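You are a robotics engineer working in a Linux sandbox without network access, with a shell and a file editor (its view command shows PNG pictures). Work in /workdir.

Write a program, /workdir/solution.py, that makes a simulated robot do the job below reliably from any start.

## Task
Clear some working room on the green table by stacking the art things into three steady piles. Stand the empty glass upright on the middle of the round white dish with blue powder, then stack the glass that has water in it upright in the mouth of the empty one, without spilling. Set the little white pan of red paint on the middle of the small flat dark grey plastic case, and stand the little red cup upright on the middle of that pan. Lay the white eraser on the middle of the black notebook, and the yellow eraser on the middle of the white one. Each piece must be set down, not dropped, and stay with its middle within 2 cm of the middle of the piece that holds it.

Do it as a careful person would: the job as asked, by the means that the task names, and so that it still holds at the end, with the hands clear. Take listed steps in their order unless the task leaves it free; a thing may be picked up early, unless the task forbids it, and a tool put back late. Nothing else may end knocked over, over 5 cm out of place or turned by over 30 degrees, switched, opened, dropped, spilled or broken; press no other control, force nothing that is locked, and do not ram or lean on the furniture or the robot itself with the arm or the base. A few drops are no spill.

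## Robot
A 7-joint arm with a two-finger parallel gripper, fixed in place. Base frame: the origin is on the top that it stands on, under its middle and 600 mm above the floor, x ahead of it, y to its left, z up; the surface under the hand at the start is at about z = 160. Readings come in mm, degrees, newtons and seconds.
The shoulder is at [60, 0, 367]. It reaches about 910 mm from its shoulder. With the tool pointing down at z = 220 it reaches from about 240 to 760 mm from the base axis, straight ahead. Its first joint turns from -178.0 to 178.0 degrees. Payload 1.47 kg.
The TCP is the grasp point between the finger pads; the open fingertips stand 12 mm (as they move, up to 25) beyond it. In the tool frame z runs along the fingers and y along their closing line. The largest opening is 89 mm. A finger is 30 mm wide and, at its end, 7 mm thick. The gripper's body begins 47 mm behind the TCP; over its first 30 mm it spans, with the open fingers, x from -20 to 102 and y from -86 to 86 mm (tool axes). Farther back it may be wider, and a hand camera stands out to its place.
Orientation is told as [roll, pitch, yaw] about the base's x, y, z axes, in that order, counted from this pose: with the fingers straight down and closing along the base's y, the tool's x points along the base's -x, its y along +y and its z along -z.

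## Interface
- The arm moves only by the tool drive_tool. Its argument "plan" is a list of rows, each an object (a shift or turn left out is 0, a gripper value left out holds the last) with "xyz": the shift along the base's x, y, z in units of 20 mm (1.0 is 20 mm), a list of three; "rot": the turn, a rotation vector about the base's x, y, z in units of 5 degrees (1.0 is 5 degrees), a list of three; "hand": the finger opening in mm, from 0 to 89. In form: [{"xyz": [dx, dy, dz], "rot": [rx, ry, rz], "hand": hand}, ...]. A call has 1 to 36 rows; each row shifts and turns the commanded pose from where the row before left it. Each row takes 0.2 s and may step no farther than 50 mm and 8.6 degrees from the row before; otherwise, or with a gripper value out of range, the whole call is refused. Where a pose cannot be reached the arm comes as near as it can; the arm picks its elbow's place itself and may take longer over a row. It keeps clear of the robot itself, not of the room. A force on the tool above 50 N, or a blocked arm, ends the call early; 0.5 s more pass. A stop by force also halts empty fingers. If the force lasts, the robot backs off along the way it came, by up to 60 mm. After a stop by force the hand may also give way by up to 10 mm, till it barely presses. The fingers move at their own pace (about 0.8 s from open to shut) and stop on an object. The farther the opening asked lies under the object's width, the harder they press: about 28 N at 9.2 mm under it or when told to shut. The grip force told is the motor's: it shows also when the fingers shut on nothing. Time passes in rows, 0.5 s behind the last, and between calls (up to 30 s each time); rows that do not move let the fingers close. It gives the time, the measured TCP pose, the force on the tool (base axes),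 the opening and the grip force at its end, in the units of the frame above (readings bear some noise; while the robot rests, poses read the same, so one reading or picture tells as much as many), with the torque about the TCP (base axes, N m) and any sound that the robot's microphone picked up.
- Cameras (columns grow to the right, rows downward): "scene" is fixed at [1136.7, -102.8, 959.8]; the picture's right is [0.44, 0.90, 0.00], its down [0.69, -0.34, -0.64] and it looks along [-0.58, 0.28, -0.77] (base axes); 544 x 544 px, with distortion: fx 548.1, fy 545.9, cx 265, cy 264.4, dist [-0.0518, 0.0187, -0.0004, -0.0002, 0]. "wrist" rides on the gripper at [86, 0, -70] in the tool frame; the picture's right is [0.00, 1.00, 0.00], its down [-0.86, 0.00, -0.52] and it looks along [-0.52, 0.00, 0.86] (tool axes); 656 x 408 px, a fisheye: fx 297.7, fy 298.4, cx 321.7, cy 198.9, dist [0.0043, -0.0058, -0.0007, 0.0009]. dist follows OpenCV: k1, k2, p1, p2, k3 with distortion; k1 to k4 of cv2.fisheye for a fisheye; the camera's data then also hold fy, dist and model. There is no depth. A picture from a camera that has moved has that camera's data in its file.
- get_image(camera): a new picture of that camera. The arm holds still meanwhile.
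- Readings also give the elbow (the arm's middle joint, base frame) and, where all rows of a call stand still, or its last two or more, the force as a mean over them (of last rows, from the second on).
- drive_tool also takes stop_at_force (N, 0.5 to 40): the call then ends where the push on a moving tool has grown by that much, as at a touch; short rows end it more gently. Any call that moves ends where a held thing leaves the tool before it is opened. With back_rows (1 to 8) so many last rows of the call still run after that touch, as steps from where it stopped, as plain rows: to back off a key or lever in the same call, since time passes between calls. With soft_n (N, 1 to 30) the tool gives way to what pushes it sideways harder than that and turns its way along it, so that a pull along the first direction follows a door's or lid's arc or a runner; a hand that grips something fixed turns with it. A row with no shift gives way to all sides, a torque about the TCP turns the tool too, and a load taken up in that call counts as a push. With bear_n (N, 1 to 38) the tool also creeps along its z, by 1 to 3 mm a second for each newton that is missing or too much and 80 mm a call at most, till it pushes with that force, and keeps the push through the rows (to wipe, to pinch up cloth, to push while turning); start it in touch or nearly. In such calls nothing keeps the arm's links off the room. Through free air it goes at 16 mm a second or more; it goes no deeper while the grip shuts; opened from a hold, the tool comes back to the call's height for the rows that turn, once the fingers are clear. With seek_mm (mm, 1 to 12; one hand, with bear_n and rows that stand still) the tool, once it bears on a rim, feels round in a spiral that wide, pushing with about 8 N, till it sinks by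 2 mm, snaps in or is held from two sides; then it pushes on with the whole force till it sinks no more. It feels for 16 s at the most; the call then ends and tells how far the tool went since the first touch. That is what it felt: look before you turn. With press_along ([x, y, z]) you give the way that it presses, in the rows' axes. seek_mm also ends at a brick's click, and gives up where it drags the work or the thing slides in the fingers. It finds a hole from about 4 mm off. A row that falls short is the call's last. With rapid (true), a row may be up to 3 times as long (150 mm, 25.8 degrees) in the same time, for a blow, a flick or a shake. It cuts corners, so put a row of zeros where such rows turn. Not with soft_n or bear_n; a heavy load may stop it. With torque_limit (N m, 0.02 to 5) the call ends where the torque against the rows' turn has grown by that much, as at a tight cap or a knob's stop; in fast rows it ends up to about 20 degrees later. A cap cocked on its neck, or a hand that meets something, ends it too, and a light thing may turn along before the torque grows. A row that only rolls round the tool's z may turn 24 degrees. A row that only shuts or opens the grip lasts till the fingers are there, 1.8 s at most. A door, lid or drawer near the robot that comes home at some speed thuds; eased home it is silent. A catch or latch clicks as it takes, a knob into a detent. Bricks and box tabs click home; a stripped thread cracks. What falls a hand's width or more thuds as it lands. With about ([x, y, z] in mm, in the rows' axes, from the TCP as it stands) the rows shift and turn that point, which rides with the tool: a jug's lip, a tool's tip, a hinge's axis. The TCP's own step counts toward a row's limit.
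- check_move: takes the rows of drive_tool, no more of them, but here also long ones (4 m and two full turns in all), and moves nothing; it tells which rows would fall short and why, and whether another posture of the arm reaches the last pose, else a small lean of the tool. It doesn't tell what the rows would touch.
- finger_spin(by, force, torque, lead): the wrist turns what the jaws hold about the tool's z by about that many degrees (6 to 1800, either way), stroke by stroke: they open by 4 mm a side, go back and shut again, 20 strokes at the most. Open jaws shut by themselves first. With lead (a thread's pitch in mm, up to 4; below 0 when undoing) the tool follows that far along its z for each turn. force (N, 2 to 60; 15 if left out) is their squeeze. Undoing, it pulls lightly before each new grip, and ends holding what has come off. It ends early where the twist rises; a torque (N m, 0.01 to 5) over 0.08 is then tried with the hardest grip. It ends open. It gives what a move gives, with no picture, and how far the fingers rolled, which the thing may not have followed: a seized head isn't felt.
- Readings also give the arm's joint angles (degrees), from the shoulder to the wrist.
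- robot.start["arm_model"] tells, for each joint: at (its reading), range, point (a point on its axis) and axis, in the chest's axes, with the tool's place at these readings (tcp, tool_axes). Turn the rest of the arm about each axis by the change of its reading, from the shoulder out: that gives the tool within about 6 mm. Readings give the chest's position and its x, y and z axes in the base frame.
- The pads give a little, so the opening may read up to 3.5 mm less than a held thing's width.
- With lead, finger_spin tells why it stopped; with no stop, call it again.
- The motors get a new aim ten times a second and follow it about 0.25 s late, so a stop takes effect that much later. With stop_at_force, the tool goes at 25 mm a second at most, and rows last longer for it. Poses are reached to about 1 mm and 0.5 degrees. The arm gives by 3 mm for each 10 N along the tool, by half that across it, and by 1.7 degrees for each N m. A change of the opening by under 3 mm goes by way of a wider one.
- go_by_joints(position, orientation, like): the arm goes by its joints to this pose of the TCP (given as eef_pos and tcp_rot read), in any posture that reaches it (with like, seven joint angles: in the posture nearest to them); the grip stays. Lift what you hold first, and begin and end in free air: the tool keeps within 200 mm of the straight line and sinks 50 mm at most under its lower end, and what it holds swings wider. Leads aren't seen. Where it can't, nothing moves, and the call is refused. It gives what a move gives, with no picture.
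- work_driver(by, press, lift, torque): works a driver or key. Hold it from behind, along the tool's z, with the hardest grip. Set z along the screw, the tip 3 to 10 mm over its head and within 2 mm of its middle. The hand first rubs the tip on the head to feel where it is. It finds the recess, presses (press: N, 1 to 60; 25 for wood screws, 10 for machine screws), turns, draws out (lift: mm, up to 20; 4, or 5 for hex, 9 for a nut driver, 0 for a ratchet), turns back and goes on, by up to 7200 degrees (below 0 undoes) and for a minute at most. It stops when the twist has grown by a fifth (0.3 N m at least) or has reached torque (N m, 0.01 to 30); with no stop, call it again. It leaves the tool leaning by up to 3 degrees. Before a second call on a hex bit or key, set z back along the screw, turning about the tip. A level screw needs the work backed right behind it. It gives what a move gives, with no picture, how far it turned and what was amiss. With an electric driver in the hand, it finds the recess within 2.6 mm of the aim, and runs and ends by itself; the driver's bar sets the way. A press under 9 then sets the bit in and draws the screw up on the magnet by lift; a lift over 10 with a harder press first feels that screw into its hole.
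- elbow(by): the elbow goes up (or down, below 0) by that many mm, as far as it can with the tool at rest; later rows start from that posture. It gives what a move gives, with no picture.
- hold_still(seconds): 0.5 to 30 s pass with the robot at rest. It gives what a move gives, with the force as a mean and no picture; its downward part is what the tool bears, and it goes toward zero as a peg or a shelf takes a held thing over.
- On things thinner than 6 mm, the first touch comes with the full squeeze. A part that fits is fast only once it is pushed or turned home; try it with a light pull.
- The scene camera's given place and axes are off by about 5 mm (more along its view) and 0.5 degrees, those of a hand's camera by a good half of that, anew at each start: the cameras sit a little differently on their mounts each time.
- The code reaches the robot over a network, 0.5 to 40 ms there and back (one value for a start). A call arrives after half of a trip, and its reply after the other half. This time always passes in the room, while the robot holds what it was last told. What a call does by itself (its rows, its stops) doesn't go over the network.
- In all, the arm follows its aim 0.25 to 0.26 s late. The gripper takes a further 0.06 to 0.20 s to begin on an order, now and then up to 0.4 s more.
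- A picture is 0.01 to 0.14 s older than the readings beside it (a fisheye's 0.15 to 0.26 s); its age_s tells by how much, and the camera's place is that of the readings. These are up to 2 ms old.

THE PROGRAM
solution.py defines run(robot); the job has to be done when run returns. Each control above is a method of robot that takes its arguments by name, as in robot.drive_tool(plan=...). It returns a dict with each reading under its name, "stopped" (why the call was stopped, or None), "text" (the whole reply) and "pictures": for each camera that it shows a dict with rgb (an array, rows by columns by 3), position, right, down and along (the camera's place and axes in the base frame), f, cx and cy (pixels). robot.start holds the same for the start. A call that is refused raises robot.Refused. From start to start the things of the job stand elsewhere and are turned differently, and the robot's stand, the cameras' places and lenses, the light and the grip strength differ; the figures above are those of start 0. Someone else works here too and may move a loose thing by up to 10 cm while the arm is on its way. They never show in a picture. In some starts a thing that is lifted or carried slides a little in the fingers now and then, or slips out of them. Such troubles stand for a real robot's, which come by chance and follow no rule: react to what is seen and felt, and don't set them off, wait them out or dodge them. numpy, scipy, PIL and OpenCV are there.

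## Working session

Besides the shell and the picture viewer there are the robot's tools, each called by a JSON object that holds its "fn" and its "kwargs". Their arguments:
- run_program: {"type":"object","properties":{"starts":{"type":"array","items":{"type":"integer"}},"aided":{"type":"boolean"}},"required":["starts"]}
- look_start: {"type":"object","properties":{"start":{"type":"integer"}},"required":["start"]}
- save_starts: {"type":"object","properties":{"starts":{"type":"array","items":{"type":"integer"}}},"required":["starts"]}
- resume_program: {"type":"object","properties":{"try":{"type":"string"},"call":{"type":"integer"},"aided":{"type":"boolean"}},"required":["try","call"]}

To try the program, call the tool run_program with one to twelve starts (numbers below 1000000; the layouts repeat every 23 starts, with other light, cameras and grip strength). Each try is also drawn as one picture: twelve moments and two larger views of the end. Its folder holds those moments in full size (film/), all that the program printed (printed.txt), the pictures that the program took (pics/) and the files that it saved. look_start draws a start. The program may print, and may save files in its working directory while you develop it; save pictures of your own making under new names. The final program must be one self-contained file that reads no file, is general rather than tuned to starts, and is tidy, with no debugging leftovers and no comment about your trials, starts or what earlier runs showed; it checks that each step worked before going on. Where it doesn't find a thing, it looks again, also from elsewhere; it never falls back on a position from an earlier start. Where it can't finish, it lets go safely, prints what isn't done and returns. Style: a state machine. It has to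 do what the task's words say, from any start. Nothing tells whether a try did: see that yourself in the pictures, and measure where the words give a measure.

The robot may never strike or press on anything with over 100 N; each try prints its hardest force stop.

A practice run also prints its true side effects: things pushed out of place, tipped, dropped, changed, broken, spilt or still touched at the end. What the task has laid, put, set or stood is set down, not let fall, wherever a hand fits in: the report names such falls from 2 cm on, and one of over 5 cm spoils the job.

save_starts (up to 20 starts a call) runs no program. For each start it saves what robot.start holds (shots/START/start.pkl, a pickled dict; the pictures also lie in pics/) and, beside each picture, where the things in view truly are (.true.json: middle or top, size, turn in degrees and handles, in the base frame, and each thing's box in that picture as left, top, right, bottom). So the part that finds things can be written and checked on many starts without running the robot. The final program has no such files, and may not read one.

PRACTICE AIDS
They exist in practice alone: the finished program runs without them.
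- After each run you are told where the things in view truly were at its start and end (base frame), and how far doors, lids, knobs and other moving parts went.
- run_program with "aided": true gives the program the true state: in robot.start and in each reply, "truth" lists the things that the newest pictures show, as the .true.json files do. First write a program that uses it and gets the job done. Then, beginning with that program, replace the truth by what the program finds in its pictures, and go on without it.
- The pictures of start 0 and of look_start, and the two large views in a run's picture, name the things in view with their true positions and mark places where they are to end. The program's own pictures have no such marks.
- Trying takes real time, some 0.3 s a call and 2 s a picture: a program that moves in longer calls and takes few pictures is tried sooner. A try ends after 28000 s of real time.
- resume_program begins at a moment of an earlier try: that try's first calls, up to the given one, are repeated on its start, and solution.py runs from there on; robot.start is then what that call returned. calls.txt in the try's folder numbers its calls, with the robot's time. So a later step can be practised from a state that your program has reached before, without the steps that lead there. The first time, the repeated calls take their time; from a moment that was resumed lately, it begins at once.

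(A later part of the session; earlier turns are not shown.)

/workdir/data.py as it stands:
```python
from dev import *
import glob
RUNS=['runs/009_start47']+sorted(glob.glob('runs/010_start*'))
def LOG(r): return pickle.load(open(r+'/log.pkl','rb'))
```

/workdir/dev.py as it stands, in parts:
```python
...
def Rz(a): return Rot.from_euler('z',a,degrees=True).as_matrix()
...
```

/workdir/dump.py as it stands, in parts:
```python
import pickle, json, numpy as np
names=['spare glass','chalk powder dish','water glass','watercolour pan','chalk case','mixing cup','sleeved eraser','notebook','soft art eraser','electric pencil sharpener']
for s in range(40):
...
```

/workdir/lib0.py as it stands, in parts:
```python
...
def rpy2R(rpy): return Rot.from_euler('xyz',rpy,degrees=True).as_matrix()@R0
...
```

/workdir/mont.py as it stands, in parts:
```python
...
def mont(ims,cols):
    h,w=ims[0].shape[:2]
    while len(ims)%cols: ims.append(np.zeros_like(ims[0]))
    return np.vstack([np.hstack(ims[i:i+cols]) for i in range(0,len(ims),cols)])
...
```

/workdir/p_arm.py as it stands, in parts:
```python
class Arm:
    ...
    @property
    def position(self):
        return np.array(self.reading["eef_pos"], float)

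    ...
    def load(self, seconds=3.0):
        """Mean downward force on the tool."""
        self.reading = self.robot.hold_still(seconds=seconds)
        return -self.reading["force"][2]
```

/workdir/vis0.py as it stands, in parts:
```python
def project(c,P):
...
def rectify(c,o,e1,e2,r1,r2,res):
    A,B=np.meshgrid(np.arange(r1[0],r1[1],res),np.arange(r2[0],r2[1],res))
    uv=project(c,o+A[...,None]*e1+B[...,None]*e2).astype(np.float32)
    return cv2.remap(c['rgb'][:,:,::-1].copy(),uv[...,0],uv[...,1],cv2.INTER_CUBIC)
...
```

View /workdir/v/d0.png

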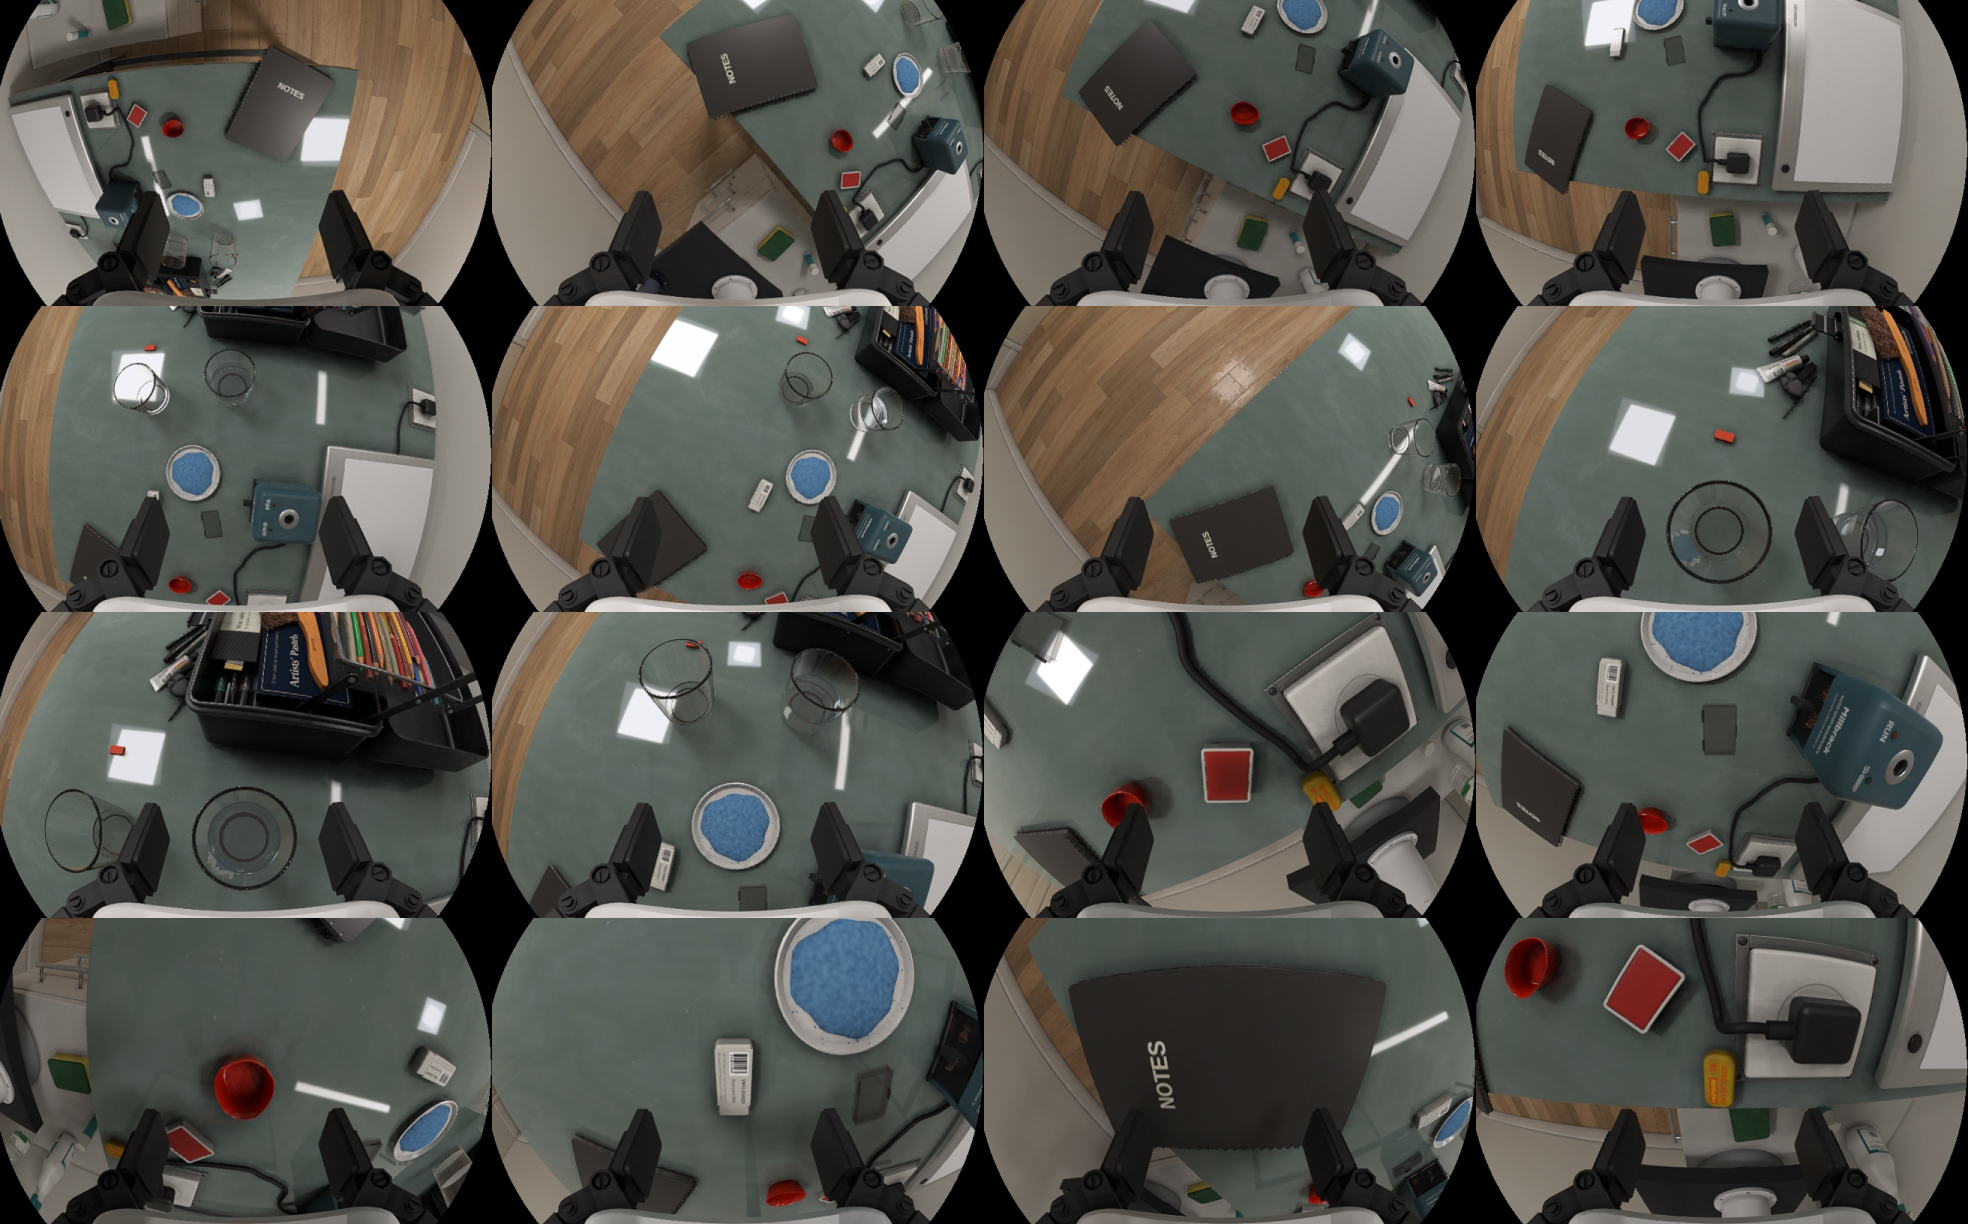

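```bash
cd /workdir && cat > t.py <<'E'
from data import *
# fused median top view from survey views
def valid_mask(c):
    h,w=c['rgb'].shape[:2]
    m=np.ones((h,w),np.uint8)
    if c['model']=='fisheye':
        m=(cv2.erode((cv2.blur(c['rgb'].max(2),(5,5))>6).astype(np.uint8),np.ones((9,9),np.uint8)))
        cv2.fillPoly(m,[np.array([[60,408],[150,310],[185,245],[235,245],[235,340],[190,380],[460,380],[410,340],[410,245],[460,245],[495,310],[590,408]])],0)
    return m
out=[]
for r in RUNS:
    L=LOG(r); S=[]
    X,Y=np.meshgrid(np.arange(250,1100,1.5),np.arange(-500,650,1.5),indexing='ij')
    P=np.dstack([X,Y,np.full_like(X,169)])
    for t,c,_,_ in L[1:8]:
        uv=project(c,P).astype(np.float32)
        im=cv2.remap(c['rgb'],uv[...,0],uv[...,1],cv2.INTER_LINEAR).astype(np.float32)
        ok=cv2.remap(valid_mask(c),uv[...,0],uv[...,1],cv2.INTER_NEAREST)>0
        d=P-c['position']; ok&=(np.hypot(d[...,0],d[...,1])<1.3*abs(d[...,2]))
        im[~ok]=np.nan; S.append(im)
    import warnings; warnings.simplefilter('ignore')
    F=np.nan_to_num(np.nanmedian(S,0)).astype(np.uint8)[::-1,::-1,::-1].copy()
    cv2.putText(F,r[-7:],(5,20),0,0.7,(0,255,255),2)
    out.append(cv2.resize(F,None,fx=.85,fy=.85,interpolation=cv2.INTER_AREA))
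cv2.imwrite('v/a.png',mont(out,3))
E
python t.py
```

```text
(no output)
```

View /workdir/v/a.png

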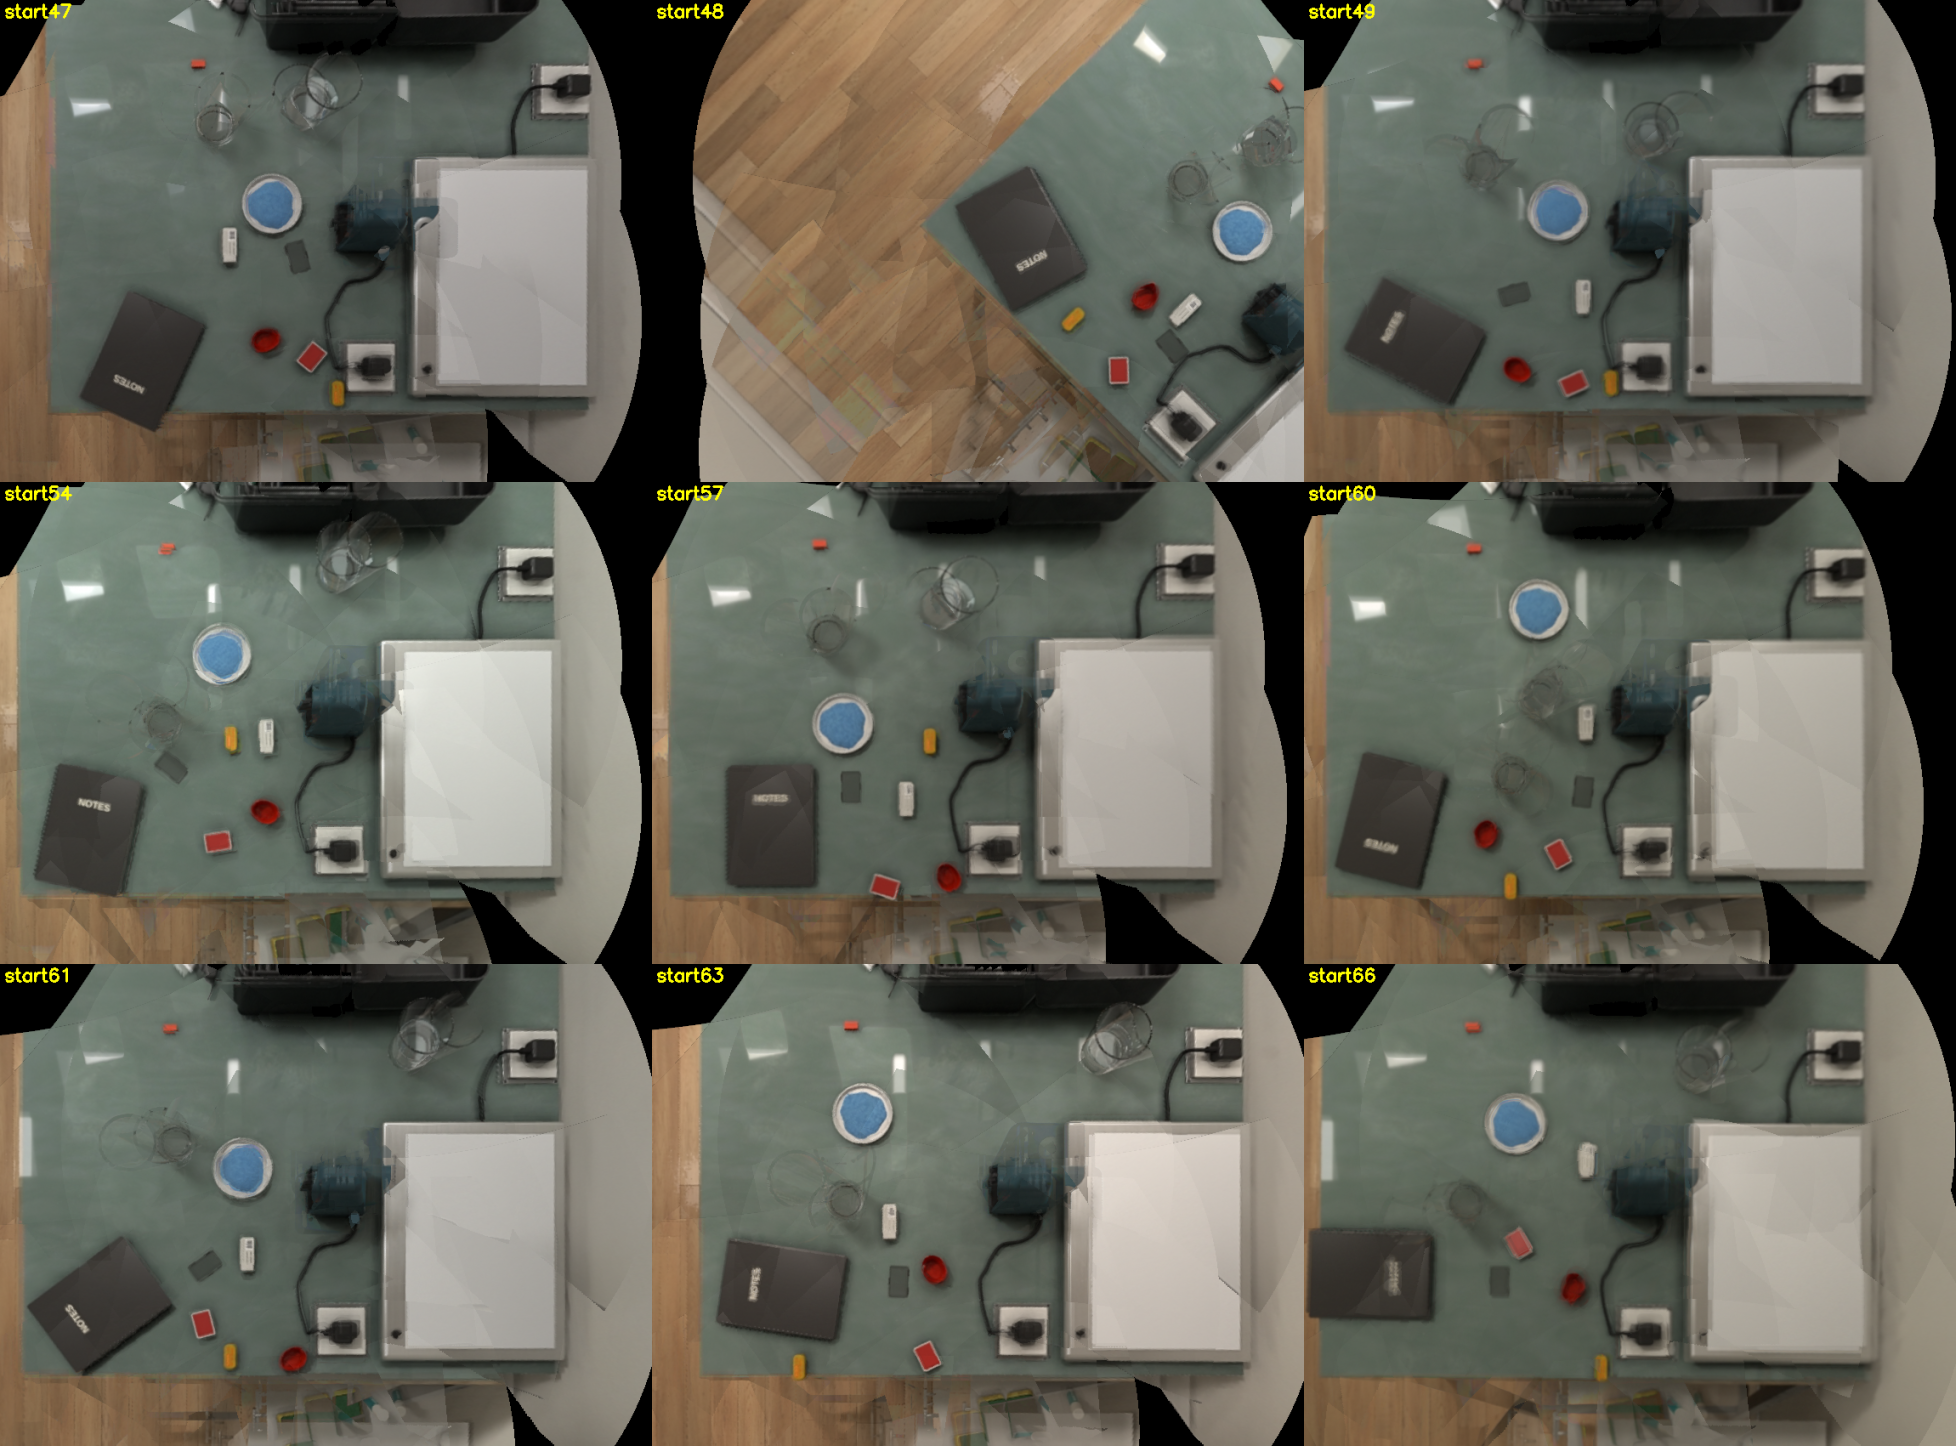

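```bash
cd /workdir && cat > t.py <<'E'
from data import *
NAMES=['chalk powder dish','watercolour pan','chalk case','mixing cup','sleeved eraser','notebook','soft art eraser','electric pencil sharpener']
def table_col(c):
    rgb=c['rgb'].reshape(-1,3).astype(float)+4
    lg=np.log(rgb); a=lg[:,0]-lg[:,1]; b=lg[:,2]-lg[:,1]
    m=(a<-0.08)&(a>-0.4)&(b>-0.25)&(b<0.03)&(rgb[:,1]>50)&(rgb[:,1]<200)
    return np.median(lg[m],0),m.mean()
st={n:[] for n in NAMES+['table']}
tc=[]
views=[]
for r in RUNS:
    L=LOG(r)
    for t,c,_,tr in L[1:]: views.append((r,t,c,tr))
for s in range(40):
    p=pickle.load(open(f'shots/{s}/start.pkl','rb'))
    import json
    for cam in('wrist','scene'):
        f=glob.glob(f'shots/{s}/pics/*{cam}.true.json')[0]
        views.append((s,cam,p['pictures'][cam],json.load(open(f))['things']))
for r,t,c,tr in views:
    T,fr=table_col(c); tc.append(np.r_[np.exp(T[1]),T[0]-T[1],T[2]-T[1],fr,t=='scene'])
    for th in tr:
        n=th['name']
        if n not in st: continue
        k=.22 if 'dish' in n else .3
        u,v=np.meshgrid(np.linspace(-k,k,7)*th['size'][0],np.linspace(-k,k,7)*th['size'][1])
        P=np.c_[u.ravel(),v.ravel(),0*u.ravel()]@Rz(th['yaw']).T+[*th['centre'][:2],th['foot_top_z'][1]]
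        d=P[24]-c['position']
        if np.hypot(*d[:2])>1.1*abs(d[2]): continue
        uv=np.round(project(c,P)).astype(int); h,w=c['rgb'].shape[:2]
        if uv.min()<0 or uv[:,0].max()>=w or uv[:,1].max()>=(240 if c['model']=='fisheye' else h): continue
        lg=np.log(c['rgb'][uv[:,1],uv[:,0]].astype(float)+4)-T
        st[n].append(np.r_[np.median(np.c_[lg[:,1],lg[:,0]-lg[:,1],lg[:,2]-lg[:,1]],0),np.median(c['rgb'][uv[:,1],uv[:,0]].min(1)),t=='scene'])
np.set_printoptions(precision=2)
tc=np.array(tc)
for k in(0,1): print('table',k,np.percentile(tc[tc[:,4]==k][:,:4],[0,5,50,95,100],axis=0).T)
for n in NAMES:
    A=np.array(st[n])
    for k in (0,1):
        B=A[A[:,4]==k]; q=np.percentile(B[:,:4],[2,10,50,90,98],axis=0).T
        print(n[:12],k,len(B),'l',q[0],'a',q[1],'b',q[2],'min',q[3].astype(int))
E
python t.py
```

```text
table 0 [[ 57.    90.   105.5  127.   134.  ]
 [ -0.15  -0.13  -0.1   -0.09  -0.08]
 [ -0.14  -0.13  -0.1   -0.07  -0.02]
 [  0.     0.05   0.23   0.48   0.51]]
table 1 [[ 88.   102.65 116.   132.1  138.  ]
 [ -0.17  -0.16  -0.12  -0.09  -0.08]
 [ -0.16  -0.13  -0.1   -0.03  -0.03]
 [  0.01   0.03   0.24   0.38   0.42]]
chalk powder 0 29 l [0.09 0.11 0.15 0.23 0.27] a [-0.29 -0.29 -0.28 -0.27 -0.27] b [0.31 0.32 0.33 0.34 0.34] min [ 73  75  83  95 102]
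chalk powder 1 33 l [0.04 0.07 0.13 0.18 0.32] a [-0.29 -0.29 -0.28 -0.26 -0.22] b [0.27 0.3  0.32 0.34 0.34] min [ 70  73  85  96 103]
watercolour  0 84 l [-0.98 -0.92 -0.7  -0.27 -0.04] a [0.72 0.84 1.19 1.37 1.39] b [-0.09 -0.07 -0.02  0.03  0.05] min [24 28 43 72 87]
watercolour  1 29 l [-1.1  -1.08 -0.83 -0.44 -0.35] a [0.2  0.27 1.16 1.35 1.38] b [-0.1  -0.08 -0.04  0.    0.02] min [26 29 42 57 64]
chalk case 0 63 l [-0.37 -0.34 -0.29  0.1   0.84] a [0.03 0.04 0.05 0.09 0.12] b [-0.01 -0.    0.01  0.03  0.07] min [ 53  58  66 102 210]
chalk case 1 32 l [-0.54 -0.48 -0.4  -0.34 -0.18] a [0.03 0.04 0.05 0.08 0.12] b [-0.05 -0.01  0.    0.01  0.01] min [53 58 66 77 79]
mixing cup 0 61 l [-2.38 -2.07 -1.82 -1.42 -0.94] a [0.73 1.17 1.75 1.94 2.23] b [-0.59 -0.38 -0.29 -0.07  0.  ] min [ 2  4  7 15 33]
mixing cup 1 30 l [-2.4  -2.19 -1.82 -1.5  -1.39] a [1.5  1.53 1.94 2.25 2.35] b [-0.93 -0.77 -0.44 -0.2  -0.16] min [ 0  1  5 12 17]
sleeved eras 0 58 l [0.42 0.46 0.54 0.83 0.95] a [0.1  0.12 0.13 0.14 0.19] b [-0.05  0.02  0.03  0.06  0.11] min [132 140 162 220 249]
sleeved eras 1 29 l [-0.15  0.11  0.39  0.47  0.67] a [0.1  0.12 0.14 0.16 0.2 ] b [-0.03  0.01  0.02  0.04  0.04] min [ 82 121 159 176 189]
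notebook 0 33 l [-0.65 -0.55 -0.25  0.13  0.22] a [0.13 0.13 0.14 0.16 0.17] b [0.02 0.02 0.05 0.06 0.07] min [ 41  47  76 123 130]
notebook 1 35 l [-0.91 -0.87 -0.74 -0.49 -0.27] a [0.14 0.15 0.17 0.19 0.23] b [-0.02  0.    0.02  0.04  0.05] min [37 39 47 61 69]
soft art era 0 66 l [0.   0.07 0.13 0.23 0.29] a [0.39 0.46 0.49 0.53 0.58] b [-1.24 -1.17 -0.95 -0.72 -0.56] min [21 26 39 56 64]
soft art era 1 29 l [-0.35 -0.2  -0.01  0.1   0.25] a [0.12 0.23 0.41 0.52 0.54] b [-1.16 -1.11 -0.97 -0.42 -0.19] min [28 30 38 57 61]
electric pen 0 9 l [-0.33 -0.2  -0.13 -0.04 -0.01] a [-0.13 -0.09 -0.05 -0.04 -0.03] b [0.1  0.11 0.12 0.13 0.13] min [51 57 71 88 88]
electric pen 1 7 l [-0.43 -0.42 -0.4  -0.35 -0.33] a [-0.17 -0.17 -0.17 -0.14 -0.13] b [0.13 0.13 0.13 0.14 0.14] min [44 45 56 61 62]
```

```bash
cd /workdir && cat > t.py <<'E'
from data import *
out=[]
for r in RUNS[:3]:
    L=LOG(r)
    S=np.array([c['rgb'] for t,c,_,_ in L[1:8]])
    t,c,rd,_=L[3]
    R=rpy2R(rd['tcp_rot']); p=np.array(rd['eef_pos'])
    print(rd['opening'],R.T@(c['position']-p),c['f'],c['cx'],c['cy'],[round(float(np.median(cc['rgb'][395:405,300:340])),1) for _,cc,_,_ in L[1:9]])
    M=np.median(S,0).astype(np.uint8)[:,:,::-1]
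    M=np.clip(M.astype(float)*1.8,0,255).astype(np.uint8)
    k=3; M=cv2.resize(M,None,fx=k,fy=k,interpolation=cv2.INTER_CUBIC)
    w=44.5
    for s in(1,-1):
        for P in [(15,w,12.5),(-15,w,12.5),(15,w+7,12.5),(15,w,-10),(-15,w,-10),(15,w,-30),(-15,w,-30),(15,w+14,-10),(15,w+14,-30)]:
            uv=(project(c,p+R@(np.array(P)*[1,s,1]))+.5)*k-.5
            cv2.circle(M,tuple(np.round(uv).astype(int)),2,(0,0,255),-1)
    out.append(M[220*k:,40*k:616*k])
cv2.imwrite('v/a.png',np.vstack(out[:2]))
E
python t.py
```

```text
88.7 [ 86.5  -0.6 -69.9] 297.7 321.7 198.9 [99.0, 135.0, 135.0, 145.0, 158.0, 170.0, 134.0, 172.0]
88.7 [ 86.1  -0.7 -70.1] 297.7 321.7 198.9 [146.5, 162.0, 147.0, 158.0, 85.0, 88.0, 100.0, 72.0]
88.9 [ 85.9   0.3 -69.9] 297.7 321.7 198.9 [97.0, 136.0, 193.0, 187.0, 208.0, 204.0, 158.5, 222.0]
```

View /workdir/v/a.png

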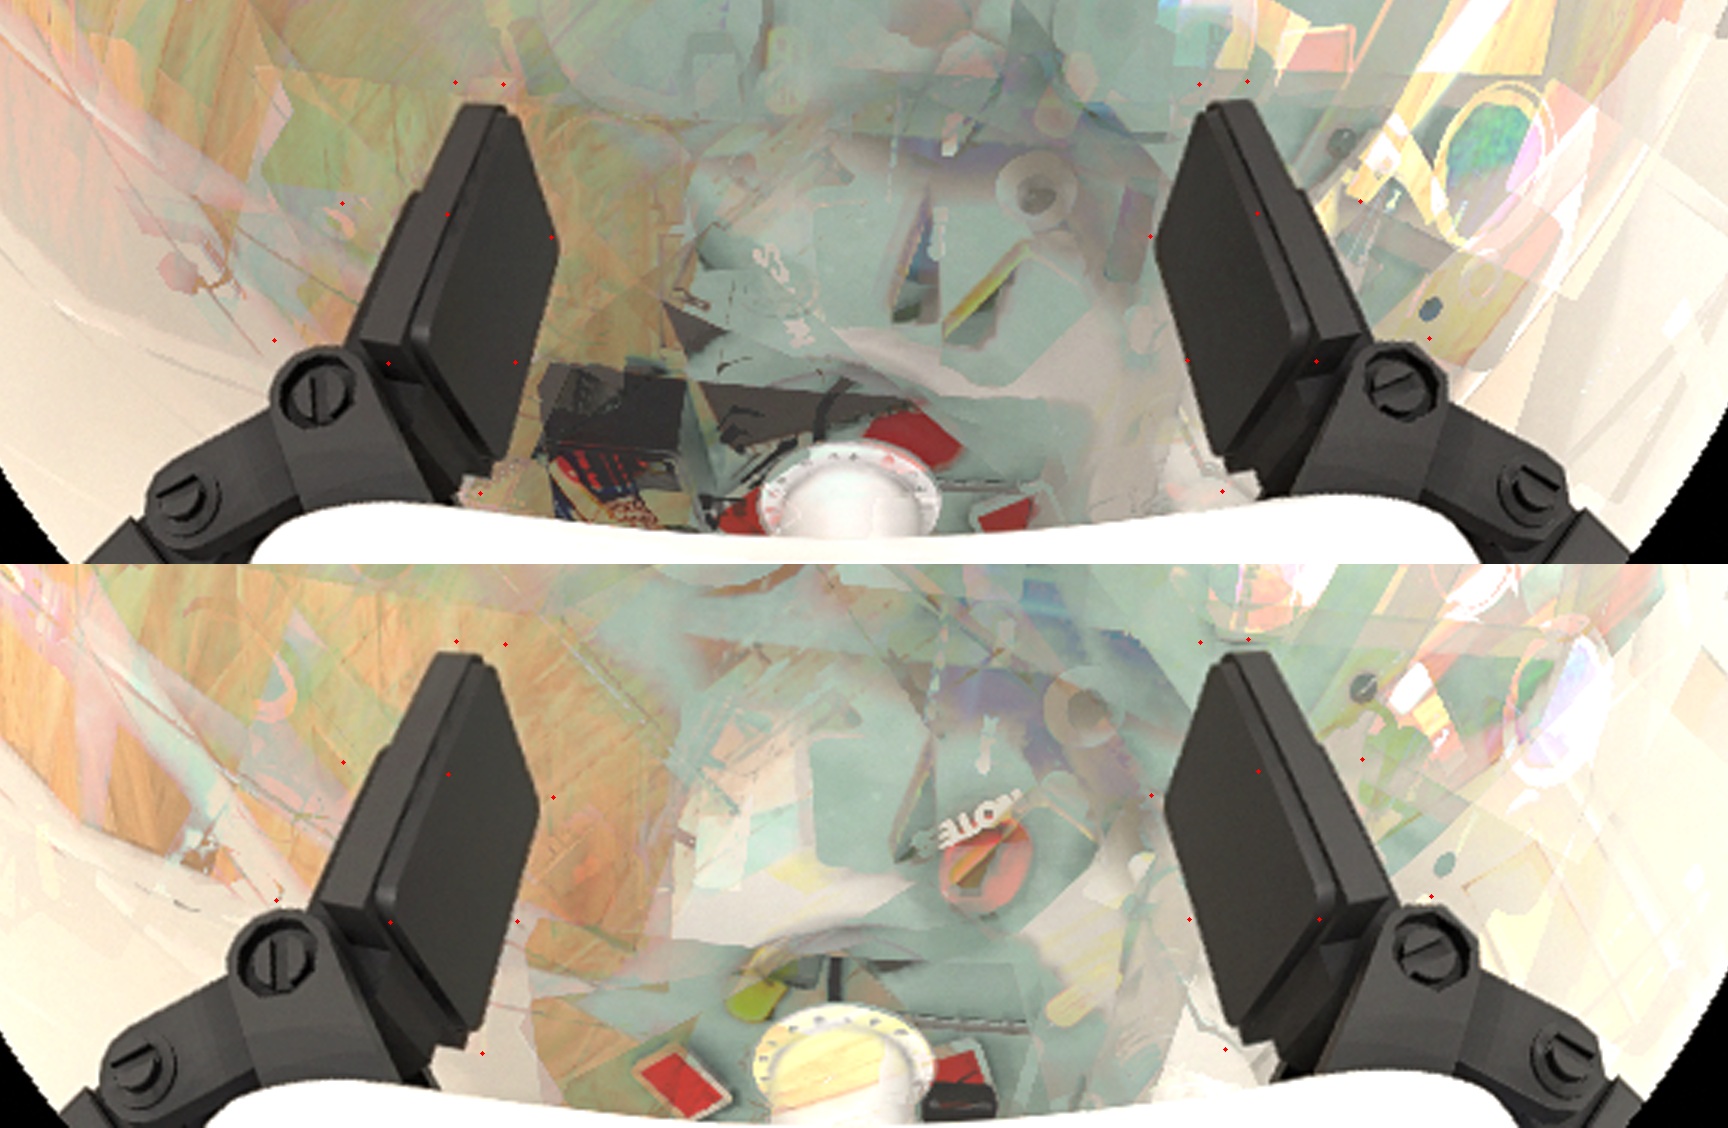

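```bash
cd /workdir && cat > t.py <<'E'
from data import *
np.set_printoptions(precision=2)
for r in RUNS[:2]:
    L=LOG(r)
    for t,c,rd,_ in L[1:12]:
        R=rpy2R(rd['tcp_rot']); p=np.array(rd['eef_pos'])
        C=np.array([c['right'],c['down'],c['along']]).T
        C0=np.array([[0,1,0],[-.857,0,-.515],[-.515,0,.857]]).T
        print(t[:8],R.T@(c['position']-p),Rot.from_matrix(R.T@C@C0.T).as_rotvec(degrees=True), c['position'], c.get('age_s'))
print(c.keys(),c['along'])
# exposure: table colour at fixed places across views
for r in RUNS[:3]:
    L=LOG(r); tr={t['name']:t for t in L[0][3]}
    P=np.array(tr['chalk powder dish']['centre'])+np.c_[np.random.uniform(-15,15,(200,2)),np.zeros(200)]
    o=[]
    for t,c,rd,_ in L[1:]:
        uv=project(c,P).astype(int)
        if uv.min()>0 and uv[:,1].max()<240 and uv[:,0].max()<620: o.append(np.median(c['rgb'][uv[:,1],uv[:,0]],0).astype(int).tolist())
    print(o)
E
python t.py
```

```text
start [ 86.8   0.4 -70.1] [-0.04 -0.19  0.06] [303.9 328.8 585. ] 0.169
survey [ 86.25  -0.38 -69.77] [-0.08 -0.07  0.05] [375.9 353.2 567. ] 0.172
survey [ 86.47  -0.62 -69.88] [ 0.02 -0.09  0.03] [485.7 209.3 566.3] 0.177
survey [ 86.03  -0.55 -69.97] [ 0.04 -0.03  0.02] [531.4  34.1 566.6] 0.161
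survey [ 85.88  -0.42 -70.08] [ 0.05 -0.07  0.04] [783.1  78.9 573.7] 0.18
survey [ 85.99  -0.35 -70.01] [ 0.03 -0.09  0.04] [712.2 321.4 574.3] 0.185
survey [ 86.28  -0.64 -69.96] [ 0.01 -0.02 -0.04] [563.3 526.  574.7] 0.18
spare gl [ 85.93  -0.32 -70.13] [ 0.02 -0.05  0.01] [881.7 270.9 415.4] 0.161
water gl [ 85.77  -0.35 -70.78] [-0.01 -0.04  0.06] [908.5 113.2 415.8] 0.175
chalk po [ 86.13  -0.43 -70.42] [ 0.04 -0.06  0.02] [751.1 173.5 430.5] 0.188
watercol [ 85.71   0.02 -70.15] [ 0.11 -0.09  0.05] [535.   44.6 295.4] 0.184
start [ 86.5   1.1 -69.8] [ 0.03 -0.12  0.11] [302.1  49.3 567.3] 0.217
survey [ 86.59  -0.65 -69.86] [-0.02 -0.19  0.06] [532.   45.7 568. ] 0.243
survey [ 86.15  -0.74 -70.12] [-0.01 -0.23  0.12] [ 516.5 -133.   565.8] 0.218
survey [ 86.04  -0.69 -70.07] [-0.05 -0.23  0.11] [ 430.8 -294.   568.3] 0.224
survey [ 85.76  -0.63 -70.07] [-0.08 -0.16  0.07] [ 644.4 -432.4  575.4] 0.243
survey [ 85.8   -0.8  -70.05] [-0.02 -0.21  0.06] [ 758.9 -202.8  575.3] 0.239
survey [ 86.32  -1.04 -69.94] [-0.02 -0.18  0.08] [786.1  48.2 576.4] 0.225
spare gl [ 85.78  -0.91 -70.16] [-0.12 -0.16  0.07] [ 781.2 -297.4  414.5] 0.226
water gl [ 85.92  -0.63 -69.98] [-0.02 -0.18  0.03] [ 818.8 -416.   417.5] 0.221
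chalk po [ 85.78  -0.54 -70.37] [-0.   -0.15  0.01] [ 697.6 -396.2  430. ] 0.226
watercol [ 86.47  -0.59 -69.9 ] [-0.04 -0.18  0.12] [ 528.7 -173.2  294.1] 0.239
dict_keys(['position', 'right', 'down', 'along', 'f', 'cx', 'cy', 'fy', 'dist', 'model', 'age_s', 'rgb']) [-0.52 -0.01 -0.85]
[[78, 118, 152], [66, 99, 130], [73, 109, 142], [72, 108, 141]]
[[91, 137, 173], [86, 130, 164], [86, 130, 166]]
[[78, 117, 150], [76, 113, 146], [74, 112, 144], [69, 104, 135]]
```

```bash
cd /workdir && cat > t.py <<'E'
from data import *
out=[]
for r in RUNS[1:7]:
    L=LOG(r)
    for n in('spare glass','water glass'):
        k=0
        for t,c,_,tr in [l for l in L if l[0]==n]+L[5:8]+L[2:5]:
            th=[x for x in tr if x['name']==n]
            if not th: continue
            o=np.array([*th[0]['centre'][:2],252.])
            uv=project(c,o)
            if t=='survey' and not(30<uv[1]<260 and 60<uv[0]<600): continue
            im=rectify(c,o,np.array([1.,0,0]),np.array([0,-1.,0]),(-55,55),(-55,55),.5)
            cv2.putText(im,n[0]+r[-2:],(2,14),0,.5,(0,255,255)); out.append(im); k+=1
            if k==4: break
        out+= [np.zeros_like(im)]*(4-k)
cv2.imwrite('v/a.png',mont(out,8))
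E
python t.py
```

```text
(no output)
```

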